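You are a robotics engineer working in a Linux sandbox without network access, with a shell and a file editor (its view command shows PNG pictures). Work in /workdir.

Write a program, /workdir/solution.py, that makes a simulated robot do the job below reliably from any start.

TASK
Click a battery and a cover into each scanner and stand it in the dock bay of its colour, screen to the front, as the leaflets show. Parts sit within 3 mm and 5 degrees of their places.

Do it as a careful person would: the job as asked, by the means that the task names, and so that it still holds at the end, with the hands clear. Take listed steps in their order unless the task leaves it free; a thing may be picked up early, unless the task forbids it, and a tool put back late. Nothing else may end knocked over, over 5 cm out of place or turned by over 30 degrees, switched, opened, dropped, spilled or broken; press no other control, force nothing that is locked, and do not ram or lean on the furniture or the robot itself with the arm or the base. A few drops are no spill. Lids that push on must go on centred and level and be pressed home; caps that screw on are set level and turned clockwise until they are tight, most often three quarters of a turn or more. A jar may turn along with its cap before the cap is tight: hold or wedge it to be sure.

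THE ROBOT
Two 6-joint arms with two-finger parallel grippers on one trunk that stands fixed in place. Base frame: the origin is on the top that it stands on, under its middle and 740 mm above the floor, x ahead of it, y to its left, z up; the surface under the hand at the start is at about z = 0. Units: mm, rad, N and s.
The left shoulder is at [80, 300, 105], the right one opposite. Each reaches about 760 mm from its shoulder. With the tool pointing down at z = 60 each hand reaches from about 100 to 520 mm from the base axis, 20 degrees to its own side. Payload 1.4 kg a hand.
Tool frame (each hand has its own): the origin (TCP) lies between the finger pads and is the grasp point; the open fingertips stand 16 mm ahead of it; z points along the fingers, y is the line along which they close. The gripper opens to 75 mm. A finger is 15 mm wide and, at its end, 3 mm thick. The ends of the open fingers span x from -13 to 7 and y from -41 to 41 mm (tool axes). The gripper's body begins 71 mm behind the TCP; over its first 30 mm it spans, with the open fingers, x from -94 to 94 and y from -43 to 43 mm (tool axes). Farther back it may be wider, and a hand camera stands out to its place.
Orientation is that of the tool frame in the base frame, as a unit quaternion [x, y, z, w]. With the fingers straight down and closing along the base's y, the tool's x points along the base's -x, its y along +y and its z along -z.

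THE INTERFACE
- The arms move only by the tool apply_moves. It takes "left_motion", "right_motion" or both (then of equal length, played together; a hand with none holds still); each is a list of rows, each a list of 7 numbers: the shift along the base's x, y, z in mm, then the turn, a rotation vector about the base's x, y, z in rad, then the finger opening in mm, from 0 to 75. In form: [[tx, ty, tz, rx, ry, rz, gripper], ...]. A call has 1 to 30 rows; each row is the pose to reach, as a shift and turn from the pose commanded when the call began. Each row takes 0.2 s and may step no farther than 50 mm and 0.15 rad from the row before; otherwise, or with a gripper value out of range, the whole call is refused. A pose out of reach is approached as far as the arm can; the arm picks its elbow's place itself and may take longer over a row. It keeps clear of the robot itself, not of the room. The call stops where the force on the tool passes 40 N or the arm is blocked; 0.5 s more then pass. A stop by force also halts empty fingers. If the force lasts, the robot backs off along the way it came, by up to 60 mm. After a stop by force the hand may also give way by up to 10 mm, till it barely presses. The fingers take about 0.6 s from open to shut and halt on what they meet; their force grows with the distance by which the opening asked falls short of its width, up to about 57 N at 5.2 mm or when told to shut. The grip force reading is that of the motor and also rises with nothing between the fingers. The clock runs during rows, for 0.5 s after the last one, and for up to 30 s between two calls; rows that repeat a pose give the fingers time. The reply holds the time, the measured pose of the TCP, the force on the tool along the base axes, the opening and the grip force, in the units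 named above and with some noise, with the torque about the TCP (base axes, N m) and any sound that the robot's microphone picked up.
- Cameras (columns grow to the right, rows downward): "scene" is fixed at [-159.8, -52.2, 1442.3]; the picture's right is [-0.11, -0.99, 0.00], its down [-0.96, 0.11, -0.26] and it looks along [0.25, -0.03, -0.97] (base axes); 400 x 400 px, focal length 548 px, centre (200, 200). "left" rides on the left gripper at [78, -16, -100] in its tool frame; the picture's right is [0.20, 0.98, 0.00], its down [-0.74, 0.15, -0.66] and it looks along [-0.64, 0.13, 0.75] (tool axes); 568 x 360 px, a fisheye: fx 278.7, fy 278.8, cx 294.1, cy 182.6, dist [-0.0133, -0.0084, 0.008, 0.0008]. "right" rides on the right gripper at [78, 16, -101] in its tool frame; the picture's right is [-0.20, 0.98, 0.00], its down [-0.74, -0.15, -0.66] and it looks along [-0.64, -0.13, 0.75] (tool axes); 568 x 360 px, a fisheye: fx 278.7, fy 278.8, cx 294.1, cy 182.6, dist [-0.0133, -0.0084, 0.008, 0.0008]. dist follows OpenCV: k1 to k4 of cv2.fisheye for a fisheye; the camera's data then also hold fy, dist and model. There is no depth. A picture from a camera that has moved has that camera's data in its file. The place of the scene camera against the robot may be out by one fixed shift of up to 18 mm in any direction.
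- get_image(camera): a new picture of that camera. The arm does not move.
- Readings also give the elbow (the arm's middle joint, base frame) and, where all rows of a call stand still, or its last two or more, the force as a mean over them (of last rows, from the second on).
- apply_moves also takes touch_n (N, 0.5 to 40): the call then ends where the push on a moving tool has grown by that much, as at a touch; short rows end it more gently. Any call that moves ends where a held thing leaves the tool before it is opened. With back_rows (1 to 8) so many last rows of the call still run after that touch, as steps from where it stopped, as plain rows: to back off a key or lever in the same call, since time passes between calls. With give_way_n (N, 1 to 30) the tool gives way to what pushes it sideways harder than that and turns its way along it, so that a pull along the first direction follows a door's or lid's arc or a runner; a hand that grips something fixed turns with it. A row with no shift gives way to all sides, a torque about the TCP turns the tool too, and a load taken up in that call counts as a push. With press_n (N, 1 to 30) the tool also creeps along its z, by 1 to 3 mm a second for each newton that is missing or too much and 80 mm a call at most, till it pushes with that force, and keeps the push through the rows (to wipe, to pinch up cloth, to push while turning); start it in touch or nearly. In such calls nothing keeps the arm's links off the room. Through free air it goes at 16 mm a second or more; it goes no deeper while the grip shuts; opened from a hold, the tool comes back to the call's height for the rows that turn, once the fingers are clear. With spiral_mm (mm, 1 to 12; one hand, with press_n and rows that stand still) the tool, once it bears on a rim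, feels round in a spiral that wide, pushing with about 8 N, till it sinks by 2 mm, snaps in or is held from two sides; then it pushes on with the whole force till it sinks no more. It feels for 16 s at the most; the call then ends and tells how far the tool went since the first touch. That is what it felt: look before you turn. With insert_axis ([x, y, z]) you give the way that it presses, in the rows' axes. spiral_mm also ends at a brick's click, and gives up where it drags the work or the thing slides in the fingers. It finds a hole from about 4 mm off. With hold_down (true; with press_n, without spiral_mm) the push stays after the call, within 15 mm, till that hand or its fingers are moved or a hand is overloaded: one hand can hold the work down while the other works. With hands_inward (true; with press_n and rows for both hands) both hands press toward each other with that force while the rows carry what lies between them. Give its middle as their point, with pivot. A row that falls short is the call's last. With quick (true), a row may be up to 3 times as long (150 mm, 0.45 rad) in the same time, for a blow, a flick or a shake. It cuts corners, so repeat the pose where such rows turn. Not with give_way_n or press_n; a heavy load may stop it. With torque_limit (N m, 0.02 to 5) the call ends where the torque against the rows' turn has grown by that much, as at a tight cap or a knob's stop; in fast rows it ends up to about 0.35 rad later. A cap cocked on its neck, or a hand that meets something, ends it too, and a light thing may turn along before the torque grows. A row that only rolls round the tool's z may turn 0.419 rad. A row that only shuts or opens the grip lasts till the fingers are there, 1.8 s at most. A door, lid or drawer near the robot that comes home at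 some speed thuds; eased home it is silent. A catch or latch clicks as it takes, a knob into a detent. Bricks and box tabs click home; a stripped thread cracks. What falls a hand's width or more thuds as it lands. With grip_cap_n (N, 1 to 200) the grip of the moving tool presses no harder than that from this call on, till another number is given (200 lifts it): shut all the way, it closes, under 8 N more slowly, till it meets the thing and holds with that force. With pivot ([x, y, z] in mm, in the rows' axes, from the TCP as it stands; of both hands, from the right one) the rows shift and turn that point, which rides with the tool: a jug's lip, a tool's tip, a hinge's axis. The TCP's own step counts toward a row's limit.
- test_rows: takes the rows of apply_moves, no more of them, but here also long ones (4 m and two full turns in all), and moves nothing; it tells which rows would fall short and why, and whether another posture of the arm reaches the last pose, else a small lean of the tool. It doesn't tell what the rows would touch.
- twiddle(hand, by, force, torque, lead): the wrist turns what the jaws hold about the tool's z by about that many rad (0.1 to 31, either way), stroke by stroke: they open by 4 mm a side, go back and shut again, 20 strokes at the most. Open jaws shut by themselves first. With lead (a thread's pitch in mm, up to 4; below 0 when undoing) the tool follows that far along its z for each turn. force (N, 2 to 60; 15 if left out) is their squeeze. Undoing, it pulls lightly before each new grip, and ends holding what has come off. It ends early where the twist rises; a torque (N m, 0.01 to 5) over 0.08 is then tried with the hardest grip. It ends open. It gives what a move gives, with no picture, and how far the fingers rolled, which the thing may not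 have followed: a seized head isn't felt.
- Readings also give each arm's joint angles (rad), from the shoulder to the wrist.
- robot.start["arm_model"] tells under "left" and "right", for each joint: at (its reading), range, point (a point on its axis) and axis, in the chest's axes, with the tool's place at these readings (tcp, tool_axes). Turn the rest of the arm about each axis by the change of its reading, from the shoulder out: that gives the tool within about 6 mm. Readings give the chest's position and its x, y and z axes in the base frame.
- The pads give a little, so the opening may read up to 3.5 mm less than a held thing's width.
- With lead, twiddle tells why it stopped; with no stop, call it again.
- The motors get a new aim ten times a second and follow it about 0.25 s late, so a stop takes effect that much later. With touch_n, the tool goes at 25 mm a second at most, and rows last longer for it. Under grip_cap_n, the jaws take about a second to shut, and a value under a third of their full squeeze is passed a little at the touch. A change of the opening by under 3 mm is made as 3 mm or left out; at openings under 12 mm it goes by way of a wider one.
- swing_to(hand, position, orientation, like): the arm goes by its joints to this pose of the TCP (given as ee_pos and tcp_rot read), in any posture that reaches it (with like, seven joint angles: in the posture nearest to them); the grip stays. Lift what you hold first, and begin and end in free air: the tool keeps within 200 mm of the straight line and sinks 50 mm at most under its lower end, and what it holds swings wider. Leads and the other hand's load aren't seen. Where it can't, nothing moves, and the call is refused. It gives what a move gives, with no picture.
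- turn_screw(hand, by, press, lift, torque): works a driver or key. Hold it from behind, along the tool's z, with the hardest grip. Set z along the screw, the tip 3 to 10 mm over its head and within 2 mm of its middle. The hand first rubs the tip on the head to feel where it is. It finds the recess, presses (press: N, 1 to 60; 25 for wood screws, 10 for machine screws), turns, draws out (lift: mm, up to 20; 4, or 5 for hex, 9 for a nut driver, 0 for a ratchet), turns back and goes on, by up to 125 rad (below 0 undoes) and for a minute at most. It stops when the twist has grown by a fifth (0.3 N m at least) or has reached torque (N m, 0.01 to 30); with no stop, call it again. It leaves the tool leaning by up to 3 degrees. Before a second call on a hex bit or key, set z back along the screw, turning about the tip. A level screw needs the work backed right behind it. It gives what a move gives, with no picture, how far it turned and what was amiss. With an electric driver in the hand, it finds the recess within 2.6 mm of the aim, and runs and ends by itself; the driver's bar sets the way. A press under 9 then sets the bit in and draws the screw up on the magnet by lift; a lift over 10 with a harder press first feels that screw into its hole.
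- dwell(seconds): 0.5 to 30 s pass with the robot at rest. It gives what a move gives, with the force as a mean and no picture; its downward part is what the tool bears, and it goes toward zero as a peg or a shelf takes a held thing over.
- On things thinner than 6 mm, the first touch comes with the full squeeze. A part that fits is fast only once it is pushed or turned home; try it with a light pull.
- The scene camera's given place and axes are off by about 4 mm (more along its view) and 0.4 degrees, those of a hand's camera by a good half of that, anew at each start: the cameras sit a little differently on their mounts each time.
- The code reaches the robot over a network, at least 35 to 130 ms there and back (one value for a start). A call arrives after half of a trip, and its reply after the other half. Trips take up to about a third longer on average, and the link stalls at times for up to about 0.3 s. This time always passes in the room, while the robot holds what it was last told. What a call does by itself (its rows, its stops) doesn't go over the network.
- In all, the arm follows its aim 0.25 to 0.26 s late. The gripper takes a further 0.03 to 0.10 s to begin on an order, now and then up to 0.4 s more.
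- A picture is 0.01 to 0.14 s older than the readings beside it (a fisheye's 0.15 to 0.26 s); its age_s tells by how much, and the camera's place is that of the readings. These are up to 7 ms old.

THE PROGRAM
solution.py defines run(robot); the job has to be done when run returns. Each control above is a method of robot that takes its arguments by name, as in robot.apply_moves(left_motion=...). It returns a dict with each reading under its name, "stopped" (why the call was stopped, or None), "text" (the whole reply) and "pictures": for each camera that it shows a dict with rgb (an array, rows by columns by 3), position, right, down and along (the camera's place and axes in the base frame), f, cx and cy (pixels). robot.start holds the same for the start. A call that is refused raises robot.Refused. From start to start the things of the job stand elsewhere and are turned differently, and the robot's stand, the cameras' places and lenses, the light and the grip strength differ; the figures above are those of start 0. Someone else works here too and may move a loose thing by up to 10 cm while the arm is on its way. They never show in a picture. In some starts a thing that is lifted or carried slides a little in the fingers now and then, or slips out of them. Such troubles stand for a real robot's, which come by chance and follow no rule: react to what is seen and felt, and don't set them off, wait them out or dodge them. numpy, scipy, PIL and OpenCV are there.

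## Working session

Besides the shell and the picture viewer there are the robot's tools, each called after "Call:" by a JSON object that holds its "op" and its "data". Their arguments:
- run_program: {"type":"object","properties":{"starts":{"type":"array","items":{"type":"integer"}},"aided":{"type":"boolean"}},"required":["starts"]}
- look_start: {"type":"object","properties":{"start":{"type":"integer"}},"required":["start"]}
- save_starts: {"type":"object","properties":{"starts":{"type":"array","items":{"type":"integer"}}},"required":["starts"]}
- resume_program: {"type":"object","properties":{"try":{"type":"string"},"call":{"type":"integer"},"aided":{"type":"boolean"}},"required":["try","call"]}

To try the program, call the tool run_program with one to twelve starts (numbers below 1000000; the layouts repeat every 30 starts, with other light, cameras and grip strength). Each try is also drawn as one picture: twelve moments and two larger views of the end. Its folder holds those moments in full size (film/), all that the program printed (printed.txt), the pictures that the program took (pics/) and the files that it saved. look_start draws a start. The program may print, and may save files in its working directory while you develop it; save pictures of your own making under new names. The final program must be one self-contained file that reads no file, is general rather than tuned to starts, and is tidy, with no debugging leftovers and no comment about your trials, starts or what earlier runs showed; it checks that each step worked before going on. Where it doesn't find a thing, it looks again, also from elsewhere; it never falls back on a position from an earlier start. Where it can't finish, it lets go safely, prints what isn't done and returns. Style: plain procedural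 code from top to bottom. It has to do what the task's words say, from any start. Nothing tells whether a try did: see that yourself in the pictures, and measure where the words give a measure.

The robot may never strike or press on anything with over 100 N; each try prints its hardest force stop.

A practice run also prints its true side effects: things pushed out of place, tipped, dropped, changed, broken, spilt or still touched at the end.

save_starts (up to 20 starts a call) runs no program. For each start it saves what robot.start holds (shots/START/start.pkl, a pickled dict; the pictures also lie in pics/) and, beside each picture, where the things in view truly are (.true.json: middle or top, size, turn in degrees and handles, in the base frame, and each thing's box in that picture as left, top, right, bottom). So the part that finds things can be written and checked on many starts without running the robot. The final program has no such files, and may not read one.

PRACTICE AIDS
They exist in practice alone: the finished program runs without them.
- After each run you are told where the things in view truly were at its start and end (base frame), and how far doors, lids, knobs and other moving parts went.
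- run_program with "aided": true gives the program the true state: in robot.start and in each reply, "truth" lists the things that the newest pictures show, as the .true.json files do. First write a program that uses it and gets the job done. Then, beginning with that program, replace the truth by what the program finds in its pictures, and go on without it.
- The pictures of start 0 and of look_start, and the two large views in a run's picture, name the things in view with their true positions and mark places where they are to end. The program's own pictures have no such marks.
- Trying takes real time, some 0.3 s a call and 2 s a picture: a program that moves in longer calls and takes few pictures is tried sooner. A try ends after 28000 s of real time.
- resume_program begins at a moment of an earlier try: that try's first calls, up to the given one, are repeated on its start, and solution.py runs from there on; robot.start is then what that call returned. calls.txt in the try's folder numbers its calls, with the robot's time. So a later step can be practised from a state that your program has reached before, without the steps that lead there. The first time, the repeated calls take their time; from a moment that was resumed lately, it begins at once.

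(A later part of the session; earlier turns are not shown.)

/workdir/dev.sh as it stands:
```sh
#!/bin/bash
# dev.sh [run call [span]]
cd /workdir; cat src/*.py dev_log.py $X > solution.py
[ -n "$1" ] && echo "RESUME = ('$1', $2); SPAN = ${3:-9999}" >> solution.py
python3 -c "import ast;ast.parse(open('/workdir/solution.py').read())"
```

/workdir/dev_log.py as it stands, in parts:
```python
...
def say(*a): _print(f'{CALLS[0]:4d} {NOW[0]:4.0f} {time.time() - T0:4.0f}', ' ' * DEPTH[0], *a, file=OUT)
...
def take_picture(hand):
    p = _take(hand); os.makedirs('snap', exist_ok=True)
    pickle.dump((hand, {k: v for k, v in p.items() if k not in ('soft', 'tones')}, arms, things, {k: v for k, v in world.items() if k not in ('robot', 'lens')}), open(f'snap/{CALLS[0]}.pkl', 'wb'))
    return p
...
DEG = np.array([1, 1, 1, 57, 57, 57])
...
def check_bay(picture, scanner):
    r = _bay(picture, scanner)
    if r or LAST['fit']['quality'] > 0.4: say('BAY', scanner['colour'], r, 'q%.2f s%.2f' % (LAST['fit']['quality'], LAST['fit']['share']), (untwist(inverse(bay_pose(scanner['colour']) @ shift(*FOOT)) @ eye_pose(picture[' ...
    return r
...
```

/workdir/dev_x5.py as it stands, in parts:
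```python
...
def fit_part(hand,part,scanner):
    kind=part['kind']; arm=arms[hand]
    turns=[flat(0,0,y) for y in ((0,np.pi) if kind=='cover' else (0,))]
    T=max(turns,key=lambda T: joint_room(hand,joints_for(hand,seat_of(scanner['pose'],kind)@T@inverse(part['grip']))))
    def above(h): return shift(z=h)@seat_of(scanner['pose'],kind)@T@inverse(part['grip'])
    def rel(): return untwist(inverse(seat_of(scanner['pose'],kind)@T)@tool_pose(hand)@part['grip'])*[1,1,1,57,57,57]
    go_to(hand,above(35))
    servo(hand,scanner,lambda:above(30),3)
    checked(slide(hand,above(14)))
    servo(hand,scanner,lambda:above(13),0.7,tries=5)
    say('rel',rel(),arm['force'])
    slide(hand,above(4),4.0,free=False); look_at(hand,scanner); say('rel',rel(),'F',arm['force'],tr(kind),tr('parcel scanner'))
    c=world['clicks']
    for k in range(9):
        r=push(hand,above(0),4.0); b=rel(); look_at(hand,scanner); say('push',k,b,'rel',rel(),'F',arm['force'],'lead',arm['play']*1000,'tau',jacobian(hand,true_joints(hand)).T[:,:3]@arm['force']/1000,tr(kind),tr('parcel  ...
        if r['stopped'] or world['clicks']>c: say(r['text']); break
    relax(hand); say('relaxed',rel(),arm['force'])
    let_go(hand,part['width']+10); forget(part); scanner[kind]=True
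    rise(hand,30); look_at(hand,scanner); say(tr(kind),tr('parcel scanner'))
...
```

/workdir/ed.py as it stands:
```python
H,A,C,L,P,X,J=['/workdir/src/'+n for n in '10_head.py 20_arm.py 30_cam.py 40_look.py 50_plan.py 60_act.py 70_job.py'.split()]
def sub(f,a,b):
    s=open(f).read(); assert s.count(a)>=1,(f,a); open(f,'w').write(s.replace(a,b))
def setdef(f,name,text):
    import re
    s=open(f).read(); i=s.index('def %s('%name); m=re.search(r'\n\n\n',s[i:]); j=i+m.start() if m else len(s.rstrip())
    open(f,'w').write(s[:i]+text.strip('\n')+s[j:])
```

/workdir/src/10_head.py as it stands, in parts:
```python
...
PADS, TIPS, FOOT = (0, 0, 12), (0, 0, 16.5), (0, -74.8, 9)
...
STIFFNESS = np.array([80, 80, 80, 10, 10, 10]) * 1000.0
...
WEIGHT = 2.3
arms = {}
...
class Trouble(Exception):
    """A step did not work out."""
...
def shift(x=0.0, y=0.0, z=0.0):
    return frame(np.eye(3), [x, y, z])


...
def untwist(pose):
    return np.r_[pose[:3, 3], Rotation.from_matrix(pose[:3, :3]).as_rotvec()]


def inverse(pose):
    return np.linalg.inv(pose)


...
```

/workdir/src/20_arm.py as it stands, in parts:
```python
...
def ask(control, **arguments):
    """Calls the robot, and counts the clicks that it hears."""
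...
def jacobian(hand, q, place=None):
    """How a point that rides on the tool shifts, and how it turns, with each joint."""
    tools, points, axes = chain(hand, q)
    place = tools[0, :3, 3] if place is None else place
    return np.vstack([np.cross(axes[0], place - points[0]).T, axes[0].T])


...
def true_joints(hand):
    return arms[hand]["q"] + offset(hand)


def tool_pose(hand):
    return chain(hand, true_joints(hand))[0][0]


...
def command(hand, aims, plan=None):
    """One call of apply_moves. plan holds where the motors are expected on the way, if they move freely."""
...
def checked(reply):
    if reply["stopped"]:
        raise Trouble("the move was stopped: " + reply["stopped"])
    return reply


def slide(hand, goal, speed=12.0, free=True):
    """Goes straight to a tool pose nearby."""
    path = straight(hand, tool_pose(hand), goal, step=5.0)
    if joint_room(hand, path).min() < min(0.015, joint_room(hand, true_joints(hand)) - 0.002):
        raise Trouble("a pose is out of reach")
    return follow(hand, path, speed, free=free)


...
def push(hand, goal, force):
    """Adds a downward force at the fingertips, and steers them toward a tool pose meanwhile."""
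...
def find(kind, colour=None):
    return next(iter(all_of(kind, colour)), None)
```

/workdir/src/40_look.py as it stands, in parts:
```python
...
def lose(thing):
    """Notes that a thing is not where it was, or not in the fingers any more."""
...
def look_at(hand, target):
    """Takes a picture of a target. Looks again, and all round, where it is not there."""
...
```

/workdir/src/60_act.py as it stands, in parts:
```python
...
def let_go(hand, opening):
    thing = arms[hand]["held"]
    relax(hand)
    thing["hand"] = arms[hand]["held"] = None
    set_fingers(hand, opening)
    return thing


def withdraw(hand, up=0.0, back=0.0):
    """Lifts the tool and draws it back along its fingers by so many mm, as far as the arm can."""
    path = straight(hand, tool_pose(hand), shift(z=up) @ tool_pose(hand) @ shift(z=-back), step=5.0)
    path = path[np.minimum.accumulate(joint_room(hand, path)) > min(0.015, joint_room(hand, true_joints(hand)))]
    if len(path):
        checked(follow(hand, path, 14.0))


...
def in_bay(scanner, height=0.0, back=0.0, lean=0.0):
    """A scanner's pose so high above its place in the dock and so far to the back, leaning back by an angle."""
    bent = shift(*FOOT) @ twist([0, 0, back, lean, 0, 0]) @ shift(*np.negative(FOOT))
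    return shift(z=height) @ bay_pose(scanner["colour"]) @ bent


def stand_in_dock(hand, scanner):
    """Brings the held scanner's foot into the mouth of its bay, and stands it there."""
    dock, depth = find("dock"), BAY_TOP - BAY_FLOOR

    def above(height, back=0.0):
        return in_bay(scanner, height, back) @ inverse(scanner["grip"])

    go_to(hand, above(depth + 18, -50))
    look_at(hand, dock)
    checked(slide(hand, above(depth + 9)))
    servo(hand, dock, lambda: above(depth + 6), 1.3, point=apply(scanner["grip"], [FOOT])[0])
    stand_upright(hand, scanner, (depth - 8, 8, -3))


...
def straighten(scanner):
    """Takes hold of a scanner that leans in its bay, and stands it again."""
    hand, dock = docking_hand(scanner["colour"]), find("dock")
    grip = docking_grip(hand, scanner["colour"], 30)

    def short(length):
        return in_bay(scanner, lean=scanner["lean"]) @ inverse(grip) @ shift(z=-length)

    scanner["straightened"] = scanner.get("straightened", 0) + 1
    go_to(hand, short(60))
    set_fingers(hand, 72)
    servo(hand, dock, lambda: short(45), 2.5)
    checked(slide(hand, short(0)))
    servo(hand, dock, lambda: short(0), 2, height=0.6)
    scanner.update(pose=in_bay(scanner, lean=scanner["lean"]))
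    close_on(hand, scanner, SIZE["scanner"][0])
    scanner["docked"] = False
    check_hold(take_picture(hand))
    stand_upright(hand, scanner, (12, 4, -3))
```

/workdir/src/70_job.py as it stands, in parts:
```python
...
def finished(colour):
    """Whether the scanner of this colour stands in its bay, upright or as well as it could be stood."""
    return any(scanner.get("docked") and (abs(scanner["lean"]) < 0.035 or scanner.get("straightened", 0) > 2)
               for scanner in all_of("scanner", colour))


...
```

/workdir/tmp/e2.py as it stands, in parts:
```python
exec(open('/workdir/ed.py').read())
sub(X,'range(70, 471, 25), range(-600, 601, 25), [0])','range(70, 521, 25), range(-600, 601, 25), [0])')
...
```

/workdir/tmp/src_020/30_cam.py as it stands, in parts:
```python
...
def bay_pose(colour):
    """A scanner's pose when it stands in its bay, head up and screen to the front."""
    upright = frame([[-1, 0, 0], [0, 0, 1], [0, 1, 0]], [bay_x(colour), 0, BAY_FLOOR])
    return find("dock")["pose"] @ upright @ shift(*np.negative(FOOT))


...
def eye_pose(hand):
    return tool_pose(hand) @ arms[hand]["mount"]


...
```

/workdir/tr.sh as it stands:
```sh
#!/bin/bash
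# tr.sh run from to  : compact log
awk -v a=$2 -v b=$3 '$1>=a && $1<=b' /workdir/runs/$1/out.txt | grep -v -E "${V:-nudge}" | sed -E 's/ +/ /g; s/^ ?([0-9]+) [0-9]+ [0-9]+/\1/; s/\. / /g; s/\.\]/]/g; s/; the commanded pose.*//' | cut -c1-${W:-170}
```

```bash
cd /workdir; cat dev_x.py; tail -40 runs/023*/out.txt | cut -c1-200
```

```text
def tr(scanner):
    p = scanner['pose'][:2, 3]
    t = min([t for t in LAST['truth'] if t['name'] == 'parcel scanner'], key=lambda t: np.hypot(*(np.array(t['centre'][:2]) - p)))
    return '%s/%s' % (t['centre'][0], t['tilt'])
def work():
    hand = next(h for h in HANDS if arms[h]['held']); scanner = arms[hand]['held']
    dock, depth = find("dock"), BAY_TOP - BAY_FLOOR
    def above(height, back=0.0, lean=0.0):
        bent = shift(*FOOT) @ twist([0, 0, back, -lean, 0, 0]) @ shift(*np.negative(FOOT))
        return shift(z=height) @ bay_pose(scanner["colour"]) @ bent @ inverse(scanner["grip"])
    foot = apply(scanner["grip"], [FOOT])[0]
    servo(hand, dock, lambda: above(depth + 6), 1.3, point=foot)
    checked(slide(hand, above(depth - 8), 6.0, free=False))
    arm = arms[hand]; grip = scanner['grip']
    for back, W in [(0, 2.3), (1.5, 2.3), (0, 3.3), (1.5, 3.3), (3, 2.3), (1.5, 1.5)] * 2:
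        for height in (8, -3):
            checked(slide(hand, above(height, back), 6.0, free=False)); look_at(hand, dock)
        o = [back, W, status(hand, dock), tr(scanner), (arm['play'] * 1000).round()]
        step = -jacobian(hand, true_joints(hand), apply(scanner['pose'], [[0, 0, 13]])[0])[2] * W / STIFFNESS
        command(hand, [arm['q'] + step] * 3); look_at(hand, dock); o += ['|', status(hand, dock), tr(scanner)]; before = tool_pose(hand)
        scanner['hand'] = arm['held'] = None; set_fingers(hand, 67); take_picture(hand); o += ['|', tr(scanner), (tool_pose(hand) - before)[:3, 3]]
        say('EXP', *o)
        slide(hand, before); look_at(hand, dock)
        scanner['pose'] = bay_pose(scanner['colour']) @ shift(*FOOT) @ twist([0, 0, 0, 0.03, 0, 0]) @ shift(*np.negative(FOOT))
        close_on(hand, scanner, 56); scanner['taken as'] = scanner['grip'] @ twist([0, 0, 0, .1, 0, 0]); check_hold(take_picture(hand))
        checked(slide(hand, above(20), 6.0)); checked(slide(hand, above(22), 6.0))
 601  676   22  close_on right greenscanner[400. -57.] 56
 603  677   24  hold q0.60 s0.69 gap 55.6 change [ 0.19 -0.77 -1.45  6.11  0.04 -0.28]
 608  684   32  hold q0.64 s0.72 gap 55.6 change [ 0.07 -1.24  1.   -0.64  0.02 -0.  ]
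 608  684   32  look dock[407. -13.] q0.79 s0.53 change [ 2.51  2.69  0.15  0.24 -0.21 -0.26] REL [-1.   7.5 -6.1  0.4  0.4 -0.2] F [0.7 4.1 1.5]
 611  686   37  hold q0.65 s0.70 gap 55.6 change [-0.01  0.08 -0.09  0.09  0.    0.02]
 611  686   37  look dock[407. -13.] q0.80 s0.58 change [ 1.    0.79 -1.03 -0.   -0.13 -0.06] REL [-0.8  4.8 -6.   0.4  0.1  0.3] F [-1.8  2.3  5.6]
 613  688   39  hold q0.64 s0.70 gap 55.6 change [ 0.    0.08 -0.06  0.04  0.   -0.  ]
 613  688   39  look dock[407. -13.] q0.78 s0.58 change [-0.72 -0.17  0.29 -0.03  0.15 -0.  ] REL [-0.7  5.2 -6.3  0.5  0.1  0.3] F [ 2.4  1.8 -0.3]
 615  690   41  EXP 1.5 2.3 REL [-0.8  4.8 -6.   0.4  0.1  0.3] F [-1.8  2.3  5.6] 402.0/83 [-12.  36.  20. -42.  13. -21.] | REL [-0.7  5.2 -6.3  0.5  0.1  0.3] F [ 2.4  1.8 -0.3] 402.0/83 | 415.0/94
 617  691   42  look dock[407. -13.] q0.78 s0.58 change [ 0.11  0.13 -0.02 -0.01  0.02 -0.02] 
 617  691   42  close_on right greenscanner[400. -57.] 56
 619  693   44  hold q0.98 s0.73 gap 54.0 change [ 0.21  1.03  1.73  3.4  -0.01  0.2 ]
 623  698   49  hold q0.98 s0.75 gap 54.0 change [ 0.01  0.08 -0.09  0.06  0.01  0.03]
 623  698   49  look dock[407. -13.] q0.83 s0.59 change [ 0.93  1.66  0.91  0.23 -0.06 -0.11] REL [-0.7  8.4 -2.2  0.1 -0.1  0.2] F [ 1.2  2.8 -1.4]
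 625  700   51  hold q0.94 s0.73 gap 54.0 change [ 0.   -0.15 -0.48  0.51 -0.05  0.02]
 625  700   51  look dock[407. -13.] q0.84 s0.61 change [-0.47  0.04 -0.53 -0.03  0.06  0.04] REL [-0.4 -0.4 -0.5  0.1  0.3  0.1] F [-0.2  1.3  2.6]
 627  702   53  hold q0.94 s0.73 gap 54.0 change [ 0.01 -0.01 -0.08  0.04  0.   -0.01]
 627  702   53  look dock[407. -13.] q0.84 s0.61 change [ 0.02  0.06 -0.05  0.    0.01  0.  ] REL [-0.3 -0.3 -0.6  0.2  0.3  0.1] F [1.5 2.9 1.6]
 629  703   55  EXP 0 3.3 REL [-0.4 -0.4 -0.5  0.1  0.3  0.1] F [-0.2  1.3  2.6] 410.0/90 [ -5.  25.  11. -10.   3.  -6.] | REL [-0.3 -0.3 -0.6  0.2  0.3  0.1] F [1.5 2.9 1.6] 410.0/90 | 411.0/90 [ 0.
 632  706   56  look dock[407. -13.] q0.83 s0.61 change [-0.9  -0.15  0.12  0.01  0.1   0.1 ] 
 632  706   56  close_on right greenscanner[400. -57.] 56
 634  710   59   TROUBLE the fingers missed the scanner
 634  710   59   truth s(410,119,87 91/90) s(410,32,87 92/90) s(410,-56,87 90/90) s(245,-60,14 -88/0) b(93,136,9 22/0) c(202,-261,7 134/0) c(421,119,87 -89/90) c(421,32,87 -88/90) c(421,-56,87 -90/90)
Traceback (most recent call last):
  File "solution.py", line 1845, in run
    try: resume(Spy(robot), *RESUME) if RESUME else _run(Spy(robot))
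         ~~~~~~^^^^^^^^^^^^^^^^^^^^^
  File "solution.py", line 1843, in resume
    work()
    ~~~~^^
  File "solution.py", line 1874, in work
    close_on(hand, scanner, 56); scanner['taken as'] = scanner['grip'] @ twist([0, 0, 0, .1, 0, 0]); check_hold(take_picture(hand))
    ~~~~~~~~^^^^^^^^^^^^^^^^^^^
  File "solution.py", line 1767, in g
    try: return f(*a, **k)
                ~^^^^^^^^^
  File "solution.py", line 1403, in close_on
    raise Trouble("the fingers missed the %s" % thing["kind"])
<run_path>.Trouble: the fingers missed the scanner
 634  710   59  END
```

```bash
cd /workdir
cat > dev_x.py <<'EOF'

def tr(scanner):
    p = bay_pose(scanner['colour'])[:2, 3]
    t = min([t for t in LAST['truth'] if t['name'] == 'parcel scanner'], key=lambda t: np.hypot(*(np.array(t['centre'][:2]) - p)))
    return '%.0f/%.0f' % (t['centre'][0], t['tilt'])
def rel(scanner):
    r = untwist(inverse(bay_pose(scanner['colour']) @ shift(*FOOT)) @ scanner['pose'] @ shift(*FOOT)) * DEG
    return '(h%.1f b%.1f l%.1f)' % tuple(r[1:4])
VAR = iter([(1, 0, 0, 0), (2.5, -1.5, -1.5, 0), (2.5, -1.5, 0, 0), (1, 0, 0, 1), (3.5, -2.5, -2.5, 0), (2.5, -1.5, -1.5, 1)] * 3)
def stand_upright(hand, scanner, heights):
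    arm = arms[hand]; v = back, lean, lean2, soft = next(VAR); o = [v]
    for height in heights:
        checked(slide(hand, in_bay(scanner, height, back, np.radians(lean)) @ inverse(scanner["grip"]), 6.0, free=False))
        look_at(hand, find("dock")); o.append(rel(scanner))
    for _ in range(2):
        if scanner["pose"][2, 3] > in_bay(scanner, 1.2)[2, 3]:
            push(hand, in_bay(scanner) @ inverse(scanner["grip"]), 2.0)
    if lean2 != lean:
        checked(slide(hand, in_bay(scanner, -3, 1, np.radians(lean2)) @ inverse(scanner["grip"]), 6.0, free=False))
    o.append(tr(scanner))
    eased = -jacobian(hand, true_joints(hand), scanner["pose"][:3, 3])[2] * WEIGHT / STIFFNESS
    command(hand, [arm["q"] + eased] * 3)
    look_at(hand, find("dock")); o += ['| eased', rel(scanner), tr(scanner)]
    if soft:
        ask('apply_moves', grip_cap_n=5, **{hand + '_motion': [[0] * 7] * 6}); take_picture(hand); o += ['| soft', tr(scanner)]
    arm["play"] = arm["play"] - eased
    before = tool_pose(hand)
    let_go(hand, scanner["width"] + 11); take_picture(hand)
    o += ['| open', tr(scanner), (tool_pose(hand) - before)[:3, 3].round(1)]
    if soft: ask('apply_moves', grip_cap_n=200, **{hand + '_motion': [[0] * 6 + [67]]})
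    withdraw(hand, back=60)
    check_bay(take_picture(hand), scanner)
    r = untwist(inverse(bay_pose(scanner['colour']) @ shift(*FOOT)) @ eye_pose(hand) @ LAST['fit']['pose'] @ shift(*FOOT)) * DEG
    say('EXP', *o, '| end', tr(scanner), '(h%.1f b%.1f l%.1f)' % tuple(r[1:4]))
def experiment(hand):
    scanner = arms[hand]['held']
    stand_upright(hand, scanner, (20, 8, -3))
    for _ in range(17): straighten(scanner)
EOF
X=dev_x.py ./dev.sh 024_start46 353
```

```text
(no output)
```

Call:
{"op": "resume_program", "data": {"try": "024_start46", "call": 353, "aided": true}}

```text
start 46: the program ran to its end; ended at 446 s after 1 calls; force stops 0; side effects: none; picture: runs/025_start46/film.png
truly, at the start (base frame, mm): parcel scanner middle [322.0, -118.0, 14.0], turned -90.0 degrees; parcel scanner middle [276.0, -314.0, 14.0], turned -83.0 degrees; parcel scanner middle [241.0, -42.0, 14.0], turned -87.0 degrees; parcel scanner middle [253.0, -221.0, 14.0], turned -86.0 degrees; scanner battery middle [217.0, 106.0, 9.0], turned -83.0 degrees; battery cover middle [258.0, -401.0, 7.0], turned -88.0 degrees; scanner battery middle [362.0, 267.0, 9.0], turned -90.0 degrees; battery cover middle [139.0, -438.0, 7.0], turned -69.0 degrees; scanner battery middle [327.0, 66.0, 9.0], turned -129.0 degrees; battery cover middle [369.0, -405.0, 7.0], turned -95.0 degrees; scanner battery middle [426.0, 103.0, 9.0], turned -82.0 degrees; battery cover middle [382.0, -520.0, 7.0], turned -79.0 degrees; leaflet middle [604.0, -397.0, 133.0], turned -90.0 degrees; leaflet middle [613.0, 53.0, 133.0], turned -90.0 degrees; trial parcel middle [805.0, 308.0, 35.0], turned 86.0 degrees
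truly, at the end (base frame, mm): parcel scanner middle [396.0, -58.0, 34.0], turned 92.0 degrees; parcel scanner middle [276.0, -314.0, 14.0], turned -83.0 degrees; parcel scanner middle [260.0, 179.0, 14.0], turned -102.0 degrees; parcel scanner middle [253.0, -221.0, 14.0], turned -86.0 degrees; scanner battery middle [217.0, 106.0, 9.0], turned -83.0 degrees; battery cover middle [258.0, -401.0, 7.0], turned -88.0 degrees; scanner battery middle [362.0, 267.0, 9.0], turned -90.0 degrees; battery cover middle [139.0, -438.0, 7.0], turned -69.0 degrees; battery cover middle [401.0, -57.0, 24.0], turned 93.0 degrees; scanner battery middle [426.0, 103.0, 9.0], turned -82.0 degrees; battery cover middle [382.0, -520.0, 7.0], turned -79.0 degrees; leaflet middle [613.0, 53.0, 133.0], turned -90.0 degrees; leaflet middle [876.0, -162.0, 133.0], turned 90.0 degrees; leaflet middle [604.0, -397.0, 133.0], turned -90.0 degrees
CRASH
```

```bash
cd /workdir; grep -E 'EXP|TROUB|Error' runs/025*/out.txt | sed -E 's/ +/ /g' | cut -c1-250
```

```text
(no output)
```

```bash
cd /workdir; cat runs/025*/out.txt | cut -c1-200 | tail -20; head -3 runs/024_start46/calls.txt; grep -n -E '^(23[3-6]|35[2-5])\b' runs/024_start46/calls.txt | cut -c1-120; wc -l runs/024_start46/calls.txt
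```

```text
Traceback (most recent call last):
  File "solution.py", line 2143, in run
    try: resume(Spy(robot), *RESUME) if RESUME else _run(Spy(robot))
         ~~~~~~^^^^^^^^^^^^^^^^^^^^^
  File "solution.py", line 2139, in resume
    if 'experiment' in globals(): return experiment(hand)
                                         ~~~~~~~~~~^^^^^^
  File "solution.py", line 2183, in experiment
    stand_upright(hand, scanner, (20, 8, -3))
    ~~~~~~~~~~~~~^^^^^^^^^^^^^^^^^^^^^^^^^^^^
  File "solution.py", line 2159, in stand_upright
    checked(slide(hand, in_bay(scanner, height, back, np.radians(lean)) @ inverse(scanner["grip"]), 6.0, free=False))
    ~~~~~~~^^^^^^^^^^^^^^^^^^^^^^^^^^^^^^^^^^^^^^^^^^^^^^^^^^^^^^^^^^^^^^^^^^^^^^^^^^^^^^^^^^^^^^^^^^^^^^^^^^^^^^^^^^
  File "solution.py", line 456, in checked
    raise Trouble("the move was stopped: " + reply["stopped"])
<run_path>.Trouble: the move was stopped: the scanner slipped out of the fingers
 354  446   84  END s(396,-58,34 92/156) s(276,-314,14 -83/0) s(260,179,14 -102/0) s(253,-221,14 -86/0) b(217,106,9 -83/0) c(258,-401,7 -88/0) b(362,267,9 -90/0) c(139,-438,7 -69/0) c(401,-57,24 93/15
1 0.4 s test_rows
2 2.8 s apply_moves
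3 2.9 s get_image
233:233 292.4 s apply_moves
234:234 292.6 s get_image
235:235 292.7 s get_image
236:236 292.9 s test_rows
352:352 445.4 s apply_moves
353:353 445.6 s get_image
354:354 447.4 s apply_moves
355:355 447.5 s get_image
735 runs/024_start46/calls.txt
```

```bash
cd /workdir; V='nudge|servo|travel|hold' ./tr.sh 020_start45 0 260 | grep -A9 stand_in_dock | head -14
```

```text
158 stand_in_dock left redscanner[226 -1]
163 look dock[407 -12] q0.83 s0.67 change [-0.81 3.89 0.56 0.19 -0.18 0.59] REL [ 0.6 41.9 -57.9 1.4 -1 0.8] F [-3.6 2.8 -5.1]
165 look dock[407 -12] q0.62 s0.23 change [-0.35 -1.34 -1.32 -0.15 0.18 -0.16] REL [ 0.8 36.2 0.9 -0.2 0.5 -0.2] F [-3.7 0.5 -5.2]
167 look dock[407 -12] q0.65 s0.24 change [-0.25 0.02 -0.68 0.04 0.14 -0.18] REL [-0.7 34.7 -0.2 0.2 0.5 -0.5] F [-2.6 1.1 -3.5]
169 look dock[407 -12] q0.85 s0.41 change [ 1.43 1.59 1.97 0.12 -0.39 0.33] REL [ 0.4 15.7 -0.9 0.5 -0.3 0.4] F [ 3.1 -1.5 -0.1]
171 look dock[407 -12] q0.89 s0.43 change [-0.3 1.1 0.38 0.08 -0.04 0.19] REL [ 0.2 5 -0.3 0.6 -0.2 0.4] F [ 2.9 -2.9 -1 ]
173 look dock[407 -12] q0.91 s0.44 change [ 0.21 0.31 -0.56 -0.01 -0.02 0.06] REL [-0.1 -0.1 -0.2 0.2 0.1 0 ] F [ 3.1 -1.3 1.8]
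173 let_go left 67
177 stands True q0.99 s0.81 [ 0.27 -0.44 -1.43 -0.58 0.34 -0.09] [407.03 -11.83]
177 fetch battery yellowscanner[ 229 -142]
```

```bash
cd /workdir; X=dev_x.py ./dev.sh 020_start45 167
```

```text
(no output)
```

Call:
{"op": "resume_program", "data": {"try": "020_start45", "call": 167, "aided": true}}

```text
start 45: the program ran to its end; ended at 597 s after 445 calls; force stops 0; side effects: none; picture: runs/026_start45/film.png
truly, at the start (base frame, mm): parcel scanner middle [227.0, 29.0, 14.0], turned -101.0 degrees; parcel scanner middle [227.0, -141.0, 14.0], turned -84.0 degrees; parcel scanner middle [266.0, 136.0, 14.0], turned -83.0 degrees; parcel scanner middle [245.0, -60.0, 14.0], turned -88.0 degrees; scanner battery middle [93.0, 136.0, 9.0], turned 22.0 degrees; battery cover middle [202.0, -261.0, 7.0], turned 134.0 degrees; scanner battery middle [212.0, 342.0, 9.0], turned -80.0 degrees; battery cover middle [211.0, -361.0, 7.0], turned -83.0 degrees; scanner battery middle [271.0, 248.0, 9.0], turned 83.0 degrees; battery cover middle [350.0, -246.0, 7.0], turned -112.0 degrees; scanner battery middle [364.0, 321.0, 9.0], turned -73.0 degrees; battery cover middle [379.0, -377.0, 7.0], turned -108.0 degrees; leaflet middle [557.0, -254.0, 133.0], turned -89.0 degrees; leaflet middle [558.0, 209.0, 133.0], turned -91.0 degrees; trial parcel middle [745.0, 298.0, 25.0], turned 98.0 degrees; trial parcel middle [745.0, -352.0, 23.0], turned 83.0 degrees
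truly, at the end (base frame, mm): parcel scanner middle [415.0, 119.0, 87.0], turned 90.0 degrees; parcel scanner middle [227.0, -141.0, 14.0], turned -84.0 degrees; parcel scanner middle [266.0, 136.0, 14.0], turned -83.0 degrees; parcel scanner middle [245.0, -60.0, 14.0], turned -88.0 degrees; scanner battery middle [93.0, 136.0, 9.0], turned 22.0 degrees; battery cover middle [202.0, -261.0, 7.0], turned 134.0 degrees; battery cover middle [426.0, 119.0, 86.0], turned -90.0 degrees; scanner battery middle [271.0, 248.0, 9.0], turned 83.0 degrees; battery cover middle [350.0, -246.0, 7.0], turned -112.0 degrees; scanner battery middle [364.0, 321.0, 9.0], turned -73.0 degrees; battery cover middle [379.0, -377.0, 7.0], turned -108.0 degrees; leaflet middle [558.0, 209.0, 133.0], turned -91.0 degrees; leaflet middle [557.0, -254.0, 133.0], turned -89.0 degrees
```

```bash
cd /workdir; grep -E 'EXP|TROUB|Error' runs/026*/out.txt | sed -E 's/ +/ /g' | cut -c1-250
```

```text
 180 199 156 EXP (1, 0, 0, 0) (h17.9 b-0.8 l0.5) (h5.5 b-0.7 l0.7) (h-0.2 b-0.8 l0.2) 410/91 | eased (h-0.1 b-0.7 l0.2) 410/90 | open 409/90 [ 0. -0. -0.] | end 409/90 (h-0.5 b-0.3 l-0.6)
 202 218 177 EXP (2.5, -1.5, -1.5, 0) (h7.1 b-0.8 l-0.5) (h0.0 b-0.7 l-0.6) (h0.1 b-0.6 l-0.9) 409/89 | eased (h0.0 b-0.5 l-1.0) 409/89 | open 415/94 [-2.6 1.5 -1. ] | end 415/94 (h1.2 b0.2 l3.4)
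 229 243 203 EXP (2.5, -1.5, 0, 0) (h1.9 b-0.4 l0.1) (h-0.1 b-0.5 l-0.4) (h-0.1 b-0.4 l-0.9) 410/91 | eased (h-0.2 b-0.4 l0.1) 410/91 | open 410/90 [-0.3 0.2 -0. ] | end 409/90 (h1.5 b0.6 l-0.8)
 256 268 231 EXP (1, 0, 0, 1) (h6.3 b-0.8 l0.5) (h1.5 b-0.7 l0.6) (h-0.1 b-0.7 l0.4) 410/91 | eased (h0.0 b-0.7 l0.4) 410/91 | soft 410/91 | open 415/94 [ 0. 0. -0.] | end 415/94 (h2.0 b-0.1 l3.5)
 281 292 258 EXP (3.5, -2.5, -2.5, 0) (h0.9 b-0.7 l-1.0) (h-0.0 b-0.3 l-1.6) (h0.0 b-0.1 l-2.1) 407/88 | eased (h0.0 b-0.0 l-2.2) 407/88 | open 415/94 [-0.6 0.3 -0.2] | end 415/94 (h2.3 b1.0 l3.3)
 311 320 287 EXP (2.5, -1.5, -1.5, 1) (h3.9 b-0.5 l0.2) (h0.0 b-0.7 l0.0) (h-0.1 b-0.5 l-0.7) 409/90 | eased (h-0.1 b-0.5 l-0.7) 409/90 | soft 409/90 | open 415/94 [-0.3 0.2 -0.1] | end 415/94 (h1.4 b-0.6 l3.4)
 335 342 312 EXP (1, 0, 0, 0) (h0.9 b-0.8 l1.3) (h-0.1 b-0.7 l1.0) (h-0.1 b-0.8 l0.1) 410/90 | eased (h-0.1 b-0.7 l0.1) 410/90 | open 409/90 [-0.1 0.1 -0.3] | end 409/90 (h2.0 b0.8 l-0.9)
 362 365 337 EXP (2.5, -1.5, -1.5, 0) (h8.2 b-0.7 l-0.5) (h0.2 b-0.6 l-0.6) (h0.0 b-0.4 l-1.0) 409/89 | eased (h-0.0 b-0.4 l-1.0) 409/89 | open 415/94 [ 0. -0. -0.] | end 415/94 (h1.6 b0.2 l3.6)
 388 389 364 EXP (2.5, -1.5, 0, 0) (h1.3 b-0.7 l0.2) (h-0.2 b-0.7 l-0.3) (h-0.0 b-0.7 l-0.9) 410/90 | eased (h-0.2 b-0.7 l0.1) 410/90 | open 415/94 [-0.5 0.3 -0.2] | end 415/94 (h2.0 b0.4 l3.4)
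 414 413 389 EXP (1, 0, 0, 1) (h1.2 b-0.9 l1.4) (h-0.0 b-0.8 l0.9) (h-0.1 b-0.8 l0.3) 410/91 | eased (h-0.2 b-0.8 l0.3) 410/91 | soft 410/91 | open 415/94 [-0.5 0.2 -0.1] | end 415/94 (h1.8 b0.3 l3.4)
 438 437 414 EXP (3.5, -2.5, -2.5, 0) (h3.1 b-0.8 l-0.7) (h0.1 b-0.6 l-1.2) (h0.1 b-0.1 l-1.9) 408/88 | eased (h0.1 b-0.2 l-1.9) 408/88 | open 415/94 [-2.8 1.7 -0.8] | end 415/94 (h1.1 b-0.4 l3.7)
 464 461 439 EXP (2.5, -1.5, -1.5, 1) (h0.7 b-0.9 l0.6) (h-0.1 b-0.7 l-0.4) (h0.0 b-0.4 l-1.1) 409/89 | eased (h0.0 b-0.5 l-1.1) 409/89 | soft 409/89 | open 415/94 [-0.8 0.2 -0.2] | end 415/94 (h1.6 b-0.5 l3.4)
 487 482 460 EXP (1, 0, 0, 0) (h0.5 b-0.6 l1.6) (h0.1 b-0.5 l0.6) (h-0.1 b-0.5 l-0.2) 410/90 | eased (h-0.0 b-0.6 l-0.2) 410/90 | open 410/91 [ 0. -0. -0.] | end 409/90 (h2.0 b0.4 l-0.8)
 511 503 481 EXP (2.5, -1.5, -1.5, 0) (h4.1 b-0.5 l-0.5) (h0.1 b-0.4 l-0.5) (h-0.0 b-0.2 l-1.0) 409/89 | eased (h0.0 b-0.4 l-0.9) 409/89 | open 415/94 [-2.1 1.2 -0.8] | end 415/94 (h2.0 b-0.2 l3.4)
 536 526 503 EXP (2.5, -1.5, 0, 0) (h2.8 b-0.5 l-0.2) (h-0.1 b-0.6 l-0.6) (h0.0 b-0.4 l-1.1) 409/90 | eased (h-0.2 b-0.4 l-0.6) 409/90 | open 415/94 [-0.1 0. -0.1] | end 415/94 (h1.0 b-0.6 l3.7)
 562 551 526 EXP (1, 0, 0, 1) (h0.9 b-0.8 l1.6) (h-0.1 b-0.6 l0.8) (h-0.2 b-0.5 l0.2) 410/90 | eased (h-0.2 b-0.5 l0.2) 410/90 | soft 410/90 | open 415/94 [ 0.1 0.1 -0. ] | end 415/94 (h2.3 b-0.0 l3.5)
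 586 573 549 EXP (3.5, -2.5, -2.5, 0) (h1.6 b-0.6 l-0.7) (h0.1 b-0.4 l-1.2) (h0.0 b-0.2 l-1.8) 408/89 | eased (h0.1 b-0.1 l-1.8) 408/89 | open 415/94 [-1.5 0.8 -0.5] | end 415/94 (h1.6 b-0.3 l3.5)
 612 597 574 EXP (2.5, -1.5, -1.5, 1) (h0.2 b-0.9 l0.1) (h-0.2 b-0.7 l-0.6) (h-0.0 b-0.4 l-1.5) 408/89 | eased (h0.0 b-0.5 l-1.5) 408/89 | soft 408/89 | open 415/94 [-0.1 0. -0.2] | end 415/94 (h2.4 b0.1 l3.5)
```

```bash
cd /workdir; python3 - <<'EOF'
exec(open('/workdir/ed.py').read())
sub('dev_x.py','[(1, 0, 0, 0), (2.5, -1.5, -1.5, 0), (2.5, -1.5, 0, 0), (1, 0, 0, 1), (3.5, -2.5, -2.5, 0), (2.5, -1.5, -1.5, 1)] * 3','[(7, -3, -3, 0), (11, -4.5, -4.5, 0), (-4, 2, 2, 0), (5, 0, 0, 0), (5, -6, 0, 0), (-8, 4.5, 4.5, 0)] * 2')
sub('dev_x.py','range(17)','range(9)')
sub('dev_x.py','''    if lean2 != lean:
        checked(slide(hand, in_bay(scanner, -3, 1, np.radians(lean2))''','''    o.append(tr(scanner))
    if lean2 != lean:
        checked(slide(hand, in_bay(scanner, -6, 4, np.radians(lean2))''')
EOF
X=dev_x.py ./dev.sh 020_start45 167
```

```text
(no output)
```

Call:
{"op": "resume_program", "data": {"try": "020_start45", "call": 167, "aided": true}}

```text
start 45: the program ran to its end; ended at 428 s after 258 calls; force stops 0; side effects: none; picture: runs/027_start45/film.png
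truly, at the start (base frame, mm): parcel scanner middle [227.0, 29.0, 14.0], turned -101.0 degrees; parcel scanner middle [227.0, -141.0, 14.0], turned -84.0 degrees; parcel scanner middle [266.0, 136.0, 14.0], turned -83.0 degrees; parcel scanner middle [245.0, -60.0, 14.0], turned -88.0 degrees; scanner battery middle [93.0, 136.0, 9.0], turned 22.0 degrees; battery cover middle [202.0, -261.0, 7.0], turned 134.0 degrees; scanner battery middle [212.0, 342.0, 9.0], turned -80.0 degrees; battery cover middle [211.0, -361.0, 7.0], turned -83.0 degrees; scanner battery middle [271.0, 248.0, 9.0], turned 83.0 degrees; battery cover middle [350.0, -246.0, 7.0], turned -112.0 degrees; scanner battery middle [364.0, 321.0, 9.0], turned -73.0 degrees; battery cover middle [379.0, -377.0, 7.0], turned -108.0 degrees; leaflet middle [557.0, -254.0, 133.0], turned -89.0 degrees; leaflet middle [558.0, 209.0, 133.0], turned -91.0 degrees; trial parcel middle [745.0, 298.0, 25.0], turned 98.0 degrees; trial parcel middle [745.0, -352.0, 23.0], turned 83.0 degrees
truly, at the end (base frame, mm): parcel scanner middle [415.0, 119.0, 87.0], turned 90.0 degrees; parcel scanner middle [227.0, -141.0, 14.0], turned -84.0 degrees; parcel scanner middle [266.0, 136.0, 14.0], turned -83.0 degrees; parcel scanner middle [245.0, -60.0, 14.0], turned -88.0 degrees; scanner battery middle [93.0, 136.0, 9.0], turned 22.0 degrees; battery cover middle [202.0, -261.0, 7.0], turned 134.0 degrees; battery cover middle [426.0, 119.0, 86.0], turned -90.0 degrees; scanner battery middle [271.0, 248.0, 9.0], turned 83.0 degrees; battery cover middle [350.0, -246.0, 7.0], turned -112.0 degrees; scanner battery middle [364.0, 321.0, 9.0], turned -73.0 degrees; battery cover middle [379.0, -377.0,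 7.0], turned -108.0 degrees; leaflet middle [558.0, 209.0, 133.0], turned -91.0 degrees; leaflet middle [557.0, -254.0, 133.0], turned -89.0 degrees
```

```bash
cd /workdir; grep -E 'EXP|TROUB|Error' runs/027*/out.txt | sed -E 's/ +/ /g' | cut -c14-250
```

```text
XP (7, -3, -3, 0) (h13.8 b0.3 l-1.0) (h0.8 b0.6 l-1.3) (h0.0 b0.6 l-2.1) 408/88 408/88 | eased (h0.1 b0.6 l-2.1) 408/88 | open 415/94 [ 0.1 -0. -0. ] | end 415/94 (h0.2 b-0.8 l3.8)
XP (11, -4.5, -4.5, 0) (h0.1 b-0.3 l-1.6) (h-0.0 b0.1 l-2.1) (h0.1 b0.3 l-2.9) 407/87 407/87 | eased (h0.1 b0.3 l-3.0) 407/87 | open 415/94 [-0.5 0.3 -0.5] | end 415/94 (h1.9 b0.3 l3.5)
XP (-4, 2, 2, 0) (h0.8 b-0.9 l2.5) (h0.0 b-0.7 l2.1) (h0.0 b-0.8 l1.4) 411/92 411/92 | eased (h-0.0 b-0.9 l1.3) 411/92 | open 415/94 [ 0. -0. -0.] | end 415/94 (h1.9 b0.3 l3.5)
XP (5, 0, 0, 0) (h0.9 b-0.8 l2.1) (h0.2 b-0.8 l1.6) (h-0.0 b-0.7 l0.8) 411/91 411/91 | eased (h-0.1 b-0.8 l0.9) 411/91 | open 415/94 [-2.2 1.2 -0.6] | end 415/94 (h1.6 b-0.4 l3.5)
EXP (5, -6, 0, 0) (h0.3 b0.6 l-4.0) (h0.4 b0.8 l-4.6) (h0.6 b1.1 l-4.9) 405/86 411/90 | eased (h-0.1 b0.5 l0.0) 411/91 | open 413/92 [-1.2 0.7 -0.8] | end 413/92 (h1.4 b0.3 l1.3)
EXP (-8, 4.5, 4.5, 0) (h8.0 b-0.8 l3.2) (h0.6 b-0.8 l3.5) (h0.4 b-0.7 l3.2) 414/94 414/94 | eased (h0.3 b-0.6 l3.1) 414/94 | open 415/94 [-0.1 0.1 -0.2] | end 415/94 (h1.5 b-0.6 l3.6)
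EXP (7, -3, -3, 0) (h-0.0 b-0.5 l-0.7) (h0.0 b-0.4 l-1.2) (h0.1 b-0.0 l-2.0) 408/88 408/88 | eased (h0.1 b-0.1 l-2.0) 408/88 | open 415/94 [-1.1 0.6 -0.4] | end 415/94 (h2.7 b0.7 l3.1)
EXP (11, -4.5, -4.5, 0) (h0.3 b0.3 l-1.6) (h0.1 b0.4 l-2.4) (h0.3 b0.7 l-3.1) 407/87 407/87 | eased (h0.3 b0.6 l-3.1) 407/87 | open 415/94 [-0. 0. -0.1] | end 415/94 (h2.3 b-0.5 l3.6)
EXP (-4, 2, 2, 0) (h0.9 b-1.0 l2.8) (h0.2 b-0.9 l2.1) (h-0.0 b-0.8 l1.4) 411/92 411/92 | eased (h0.0 b-0.8 l1.3) 411/92 | open 415/94 [ 0. -0. -0.] | end 415/94 (h2.2 b0.9 l3.3)
EXP (5, 0, 0, 0) (h0.6 b-0.8 l2.0) (h0.3 b-0.6 l1.3) (h0.1 b-0.6 l1.0) 411/91 411/91 | eased (h0.2 b-0.7 l0.9) 411/91 | open 415/94 [-0.9 0.5 -0.3] | end 415/94 (h2.0 b-0.3 l3.5)
```

```bash
cd /workdir; cat > dev_x.py <<'EOF'

def tr(scanner):
    p = bay_pose(scanner['colour'])[:2, 3]
    t = min([t for t in LAST['truth'] if t['name'] == 'parcel scanner'], key=lambda t: np.hypot(*(np.array(t['centre'][:2]) - p)))
    return '%.0f/%.0f' % (t['centre'][0], t['tilt'])
def relv(scanner):
    return (untwist(inverse(bay_pose(scanner['colour']) @ shift(*FOOT)) @ scanner['pose'] @ shift(*FOOT)) * DEG)[1:4]
def rel(scanner):
    return '(h%.1f b%.1f l%.1f)' % tuple(relv(scanner))
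VAR = iter([(1, 6, -1), (0, 6, -1), (1, 9, -2.5), (0, 9, -2.5), (1, 4, 0), (0, 4, 0)] * 3)
FIRST = [1]
def stand_upright(hand, scanner, heights):
    arm = arms[hand]; v = lift, back, lean = next(VAR); o = [v]; dock = find('dock')
    def go(h, b, l, free=False):
        checked(slide(hand, in_bay(scanner, h, b, np.radians(l)) @ inverse(scanner["grip"]), 6.0, free=free)); look_at(hand, dock); o.append(rel(scanner))
    if lift and not FIRST:
        checked(slide(hand, in_bay(scanner, 20) @ inverse(scanner["grip"]), 6.0)); checked(slide(hand, in_bay(scanner, 27) @ inverse(scanner["grip"]), 6.0))
    FIRST.clear()
    if lift: go(8, 1, 0)
    go(-1, 4, -6)
    go(-5, back, lean)
    o.append(tr(scanner))
    eased = -jacobian(hand, true_joints(hand), scanner["pose"][:3, 3])[2] * WEIGHT / STIFFNESS * lift
    command(hand, [arm["q"] + eased] * 3)
    look_at(hand, find("dock")); o += ['| eased', rel(scanner), tr(scanner)]
    arm["play"] = arm["play"] - eased
    before = tool_pose(hand)
    let_go(hand, scanner["width"] + 11); take_picture(hand)
    o += ['| open', tr(scanner), (tool_pose(hand) - before)[:3, 3].round(1)]
    withdraw(hand, back=60)
    check_bay(take_picture(hand), scanner)
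    r = untwist(inverse(bay_pose(scanner['colour']) @ shift(*FOOT)) @ eye_pose(hand) @ LAST['fit']['pose'] @ shift(*FOOT)) * DEG
    say('EXP', *o, '| end', tr(scanner), '(h%.1f b%.1f l%.1f)' % tuple(r[1:4]))
def experiment(hand):
    scanner = arms[hand]['held']
    stand_upright(hand, scanner, (20, 8, -3))
    for _ in range(11): straighten(scanner)
EOF
X=dev_x.py ./dev.sh 020_start45 167
```

```text
(no output)
```

Call:
{"op": "resume_program", "data": {"try": "020_start45", "call": 167, "aided": true}}

```text
start 45: the program ran to its end; ended at 458 s after 277 calls; force stops 0; side effects: none; picture: runs/028_start45/film.png
truly, at the start (base frame, mm): parcel scanner middle [227.0, 29.0, 14.0], turned -101.0 degrees; parcel scanner middle [227.0, -141.0, 14.0], turned -84.0 degrees; parcel scanner middle [266.0, 136.0, 14.0], turned -83.0 degrees; parcel scanner middle [245.0, -60.0, 14.0], turned -88.0 degrees; scanner battery middle [93.0, 136.0, 9.0], turned 22.0 degrees; battery cover middle [202.0, -261.0, 7.0], turned 134.0 degrees; scanner battery middle [212.0, 342.0, 9.0], turned -80.0 degrees; battery cover middle [211.0, -361.0, 7.0], turned -83.0 degrees; scanner battery middle [271.0, 248.0, 9.0], turned 83.0 degrees; battery cover middle [350.0, -246.0, 7.0], turned -112.0 degrees; scanner battery middle [364.0, 321.0, 9.0], turned -73.0 degrees; battery cover middle [379.0, -377.0, 7.0], turned -108.0 degrees; leaflet middle [557.0, -254.0, 133.0], turned -89.0 degrees; leaflet middle [558.0, 209.0, 133.0], turned -91.0 degrees; trial parcel middle [745.0, 298.0, 25.0], turned 98.0 degrees; trial parcel middle [745.0, -352.0, 23.0], turned 83.0 degrees
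truly, at the end (base frame, mm): parcel scanner middle [410.0, 119.0, 87.0], turned 90.0 degrees; parcel scanner middle [227.0, -141.0, 14.0], turned -84.0 degrees; parcel scanner middle [266.0, 136.0, 14.0], turned -83.0 degrees; parcel scanner middle [245.0, -60.0, 14.0], turned -88.0 degrees; scanner battery middle [93.0, 136.0, 9.0], turned 22.0 degrees; battery cover middle [202.0, -261.0, 7.0], turned 134.0 degrees; battery cover middle [421.0, 119.0, 87.0], turned -90.0 degrees; scanner battery middle [271.0, 248.0, 9.0], turned 83.0 degrees; battery cover middle [350.0, -246.0, 7.0], turned -112.0 degrees; scanner battery middle [364.0, 321.0, 9.0], turned -73.0 degrees; battery cover middle [379.0, -377.0, 7.0], turned -108.0 degrees; leaflet middle [558.0, 209.0, 133.0], turned -91.0 degrees; leaflet middle [557.0, -254.0, 133.0], turned -89.0 degrees
```

```bash
cd /workdir; grep -E 'EXP|TROUB|Error' runs/028*/out.txt | sed -E 's/ +/ /g' | cut -c17-250
```

```text
(1, 6, -1) (h4.5 b-1.1 l0.8) (h0.4 b0.9 l-4.8) (h-0.2 b0.6 l-0.8) 410/90 | eased (h0.0 b0.4 l-0.8) 410/90 | open 410/90 [ 0.1 -0. -0. ] | end 410/90 (h-0.3 b0.3 l-0.6)
(0, 6, -1) (h0.6 b1.1 l-5.0) (h-0.0 b0.8 l-1.0) 410/90 | eased (h0.2 b0.7 l-0.9) 410/90 | open 413/93 [ 0. -0. -0.] | end 413/93 (h-0.3 b-0.2 l2.1)
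(1, 9, -2.5) (h0.3 b-0.9 l1.1) (h0.5 b1.2 l-5.0) (h0.0 b0.8 l-2.0) 409/89 | eased (h0.2 b0.7 l-1.8) 409/89 | open 415/94 [ 0. 0. -0.] | end 415/94 (h0.8 b-0.8 l3.7)
(0, 9, -2.5) (h0.6 b1.0 l-4.8) (h-0.1 b0.6 l-1.6) 409/89 | eased (h0.1 b0.5 l-1.5) 409/89 | open 415/94 [-0.1 -0.3 -0.1] | end 415/94 (h0.8 b-0.6 l3.6)
 (1, 4, 0) (h4.7 b-0.8 l0.8) (h0.7 b1.2 l-5.0) (h-0.1 b0.7 l-0.1) 411/91 | eased (h0.0 b0.6 l-0.0) 411/91 | open 411/90 [-0.2 0.1 -0.1] | end 410/90 (h0.4 b0.3 l-0.6)
 (0, 4, 0) (h0.8 b1.1 l-4.9) (h0.0 b0.4 l0.1) 411/91 | eased (h0.1 b0.4 l0.1) 411/91 | open 410/90 [ 0. -0. -0.] | end 410/90 (h0.0 b-0.4 l-0.5)
 (1, 6, -1) (h4.2 b-0.8 l0.6) (h0.5 b1.1 l-4.9) (h-0.1 b1.0 l-0.7) 411/90 | eased (h-0.0 b0.9 l-0.7) 411/90 | open 410/90 [ 0. -0. 0.] | end 410/90 (h0.9 b0.7 l-0.7)
 (0, 6, -1) (h0.6 b1.0 l-4.8) (h-0.0 b0.7 l-0.6) 410/90 | eased (h0.1 b0.6 l-0.6) 410/90 | open 411/90 [ 0.1 -0. 0.1] | end 411/90 (h-0.1 b-0.0 l-0.5)
 (1, 9, -2.5) (h3.8 b-0.9 l0.5) (h0.6 b1.0 l-4.8) (h0.2 b0.8 l-2.0) 409/88 | eased (h0.3 b0.7 l-2.0) 409/88 | open 415/94 [-0.1 0.1 0. ] | end 415/94 (h0.7 b-1.1 l3.8)
 (0, 9, -2.5) (h0.8 b1.1 l-4.9) (h0.1 b0.7 l-1.8) 409/89 | eased (h0.2 b0.6 l-1.8) 409/89 | open 415/94 [ 0. -0. -0.] | end 415/94 (h0.3 b-1.0 l3.8)
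 (1, 4, 0) (h0.4 b-0.8 l1.1) (h0.3 b0.9 l-4.7) (h-0.1 b0.5 l-0.0) 411/90 | eased (h-0.1 b0.4 l0.1) 411/90 | open 411/90 [-1.8 0.8 -0.3] | end 410/90 (h1.3 b0.9 l-0.7)
 (0, 4, 0) (h0.7 b1.2 l-5.0) (h0.0 b0.5 l0.0) 411/90 | eased (h0.1 b0.5 l0.0) 411/90 | open 410/90 [ 0. -0. -0.] | end 410/90 (h-0.6 b-0.8 l-0.4)
```

```bash
cd /workdir
cat > tmp/e3.py <<'EOF'
exec(open('/workdir/ed.py').read())
sub(X,'''    stand_upright(hand, scanner, (depth - 8, 8, -3))
''','''    for height in (depth - 8, 8):
        lower_in_bay(hand, scanner, height, 1)
    stand_upright(hand, scanner, WEIGHT)


def lower_in_bay(hand, scanner, height, back, lean=0.0):
    checked(slide(hand, in_bay(scanner, height, back, lean) @ inverse(scanner["grip"]), 6.0, free=False))
    look_at(hand, find("dock"))
    if scanner["pose"][2, 3] > in_bay(scanner, max(height, 0) + 6)[2, 3]:
        raise Trouble("the scanner does not go into its bay")
''')
setdef(X,'stand_upright','''
def stand_upright(hand, scanner, weight):
    """Lets go of a scanner in its bay, where it tips back at the least jolt.

    So it is first rocked forward, which brings its foot to the back wall, and the joints shed the weight that they bore.
    """
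    arm, lean = arms[hand], 0.0
    lower_in_bay(hand, scanner, -1, 4, -0.105)
    for _ in range(3):
        lower_in_bay(hand, scanner, -5, 4, lean)
        off = untwist(inverse(in_bay(scanner)) @ scanner["pose"])[3]
        if abs(off) < 0.009:
            break
        lean -= off
    for _ in range(2):
        if scanner["pose"][2, 3] > in_bay(scanner, 1.2)[2, 3]:
            push(hand, in_bay(scanner) @ inverse(scanner["grip"]), 2.0)
    eased = -jacobian(hand, true_joints(hand), scanner["pose"][:3, 3])[2] * weight / STIFFNESS
    command(hand, [arm["q"] + eased] * 3)
    arm["play"] = arm["play"] - eased
    if scanner["hand"]:
        let_go(hand, scanner["width"] + 11)
    withdraw(hand, back=60)
    if not check_bay(take_picture(hand), scanner):
        lose(scanner)
        raise Trouble("the scanner is not seen standing in its bay")
''')
sub(X,"    stand_upright(hand, scanner, (12, 4, -3))","    stand_upright(hand, scanner, 0.0)")
sub(J,'''abs(scanner["lean"]) < 0.035 or scanner.get("straightened", 0) > 2)''','''scanner["lean"] < 0.022 or scanner.get("straightened", 0) > 4)''')
EOF
python3 tmp/e3.py; ./dev.sh
```

```text
(no output)
```

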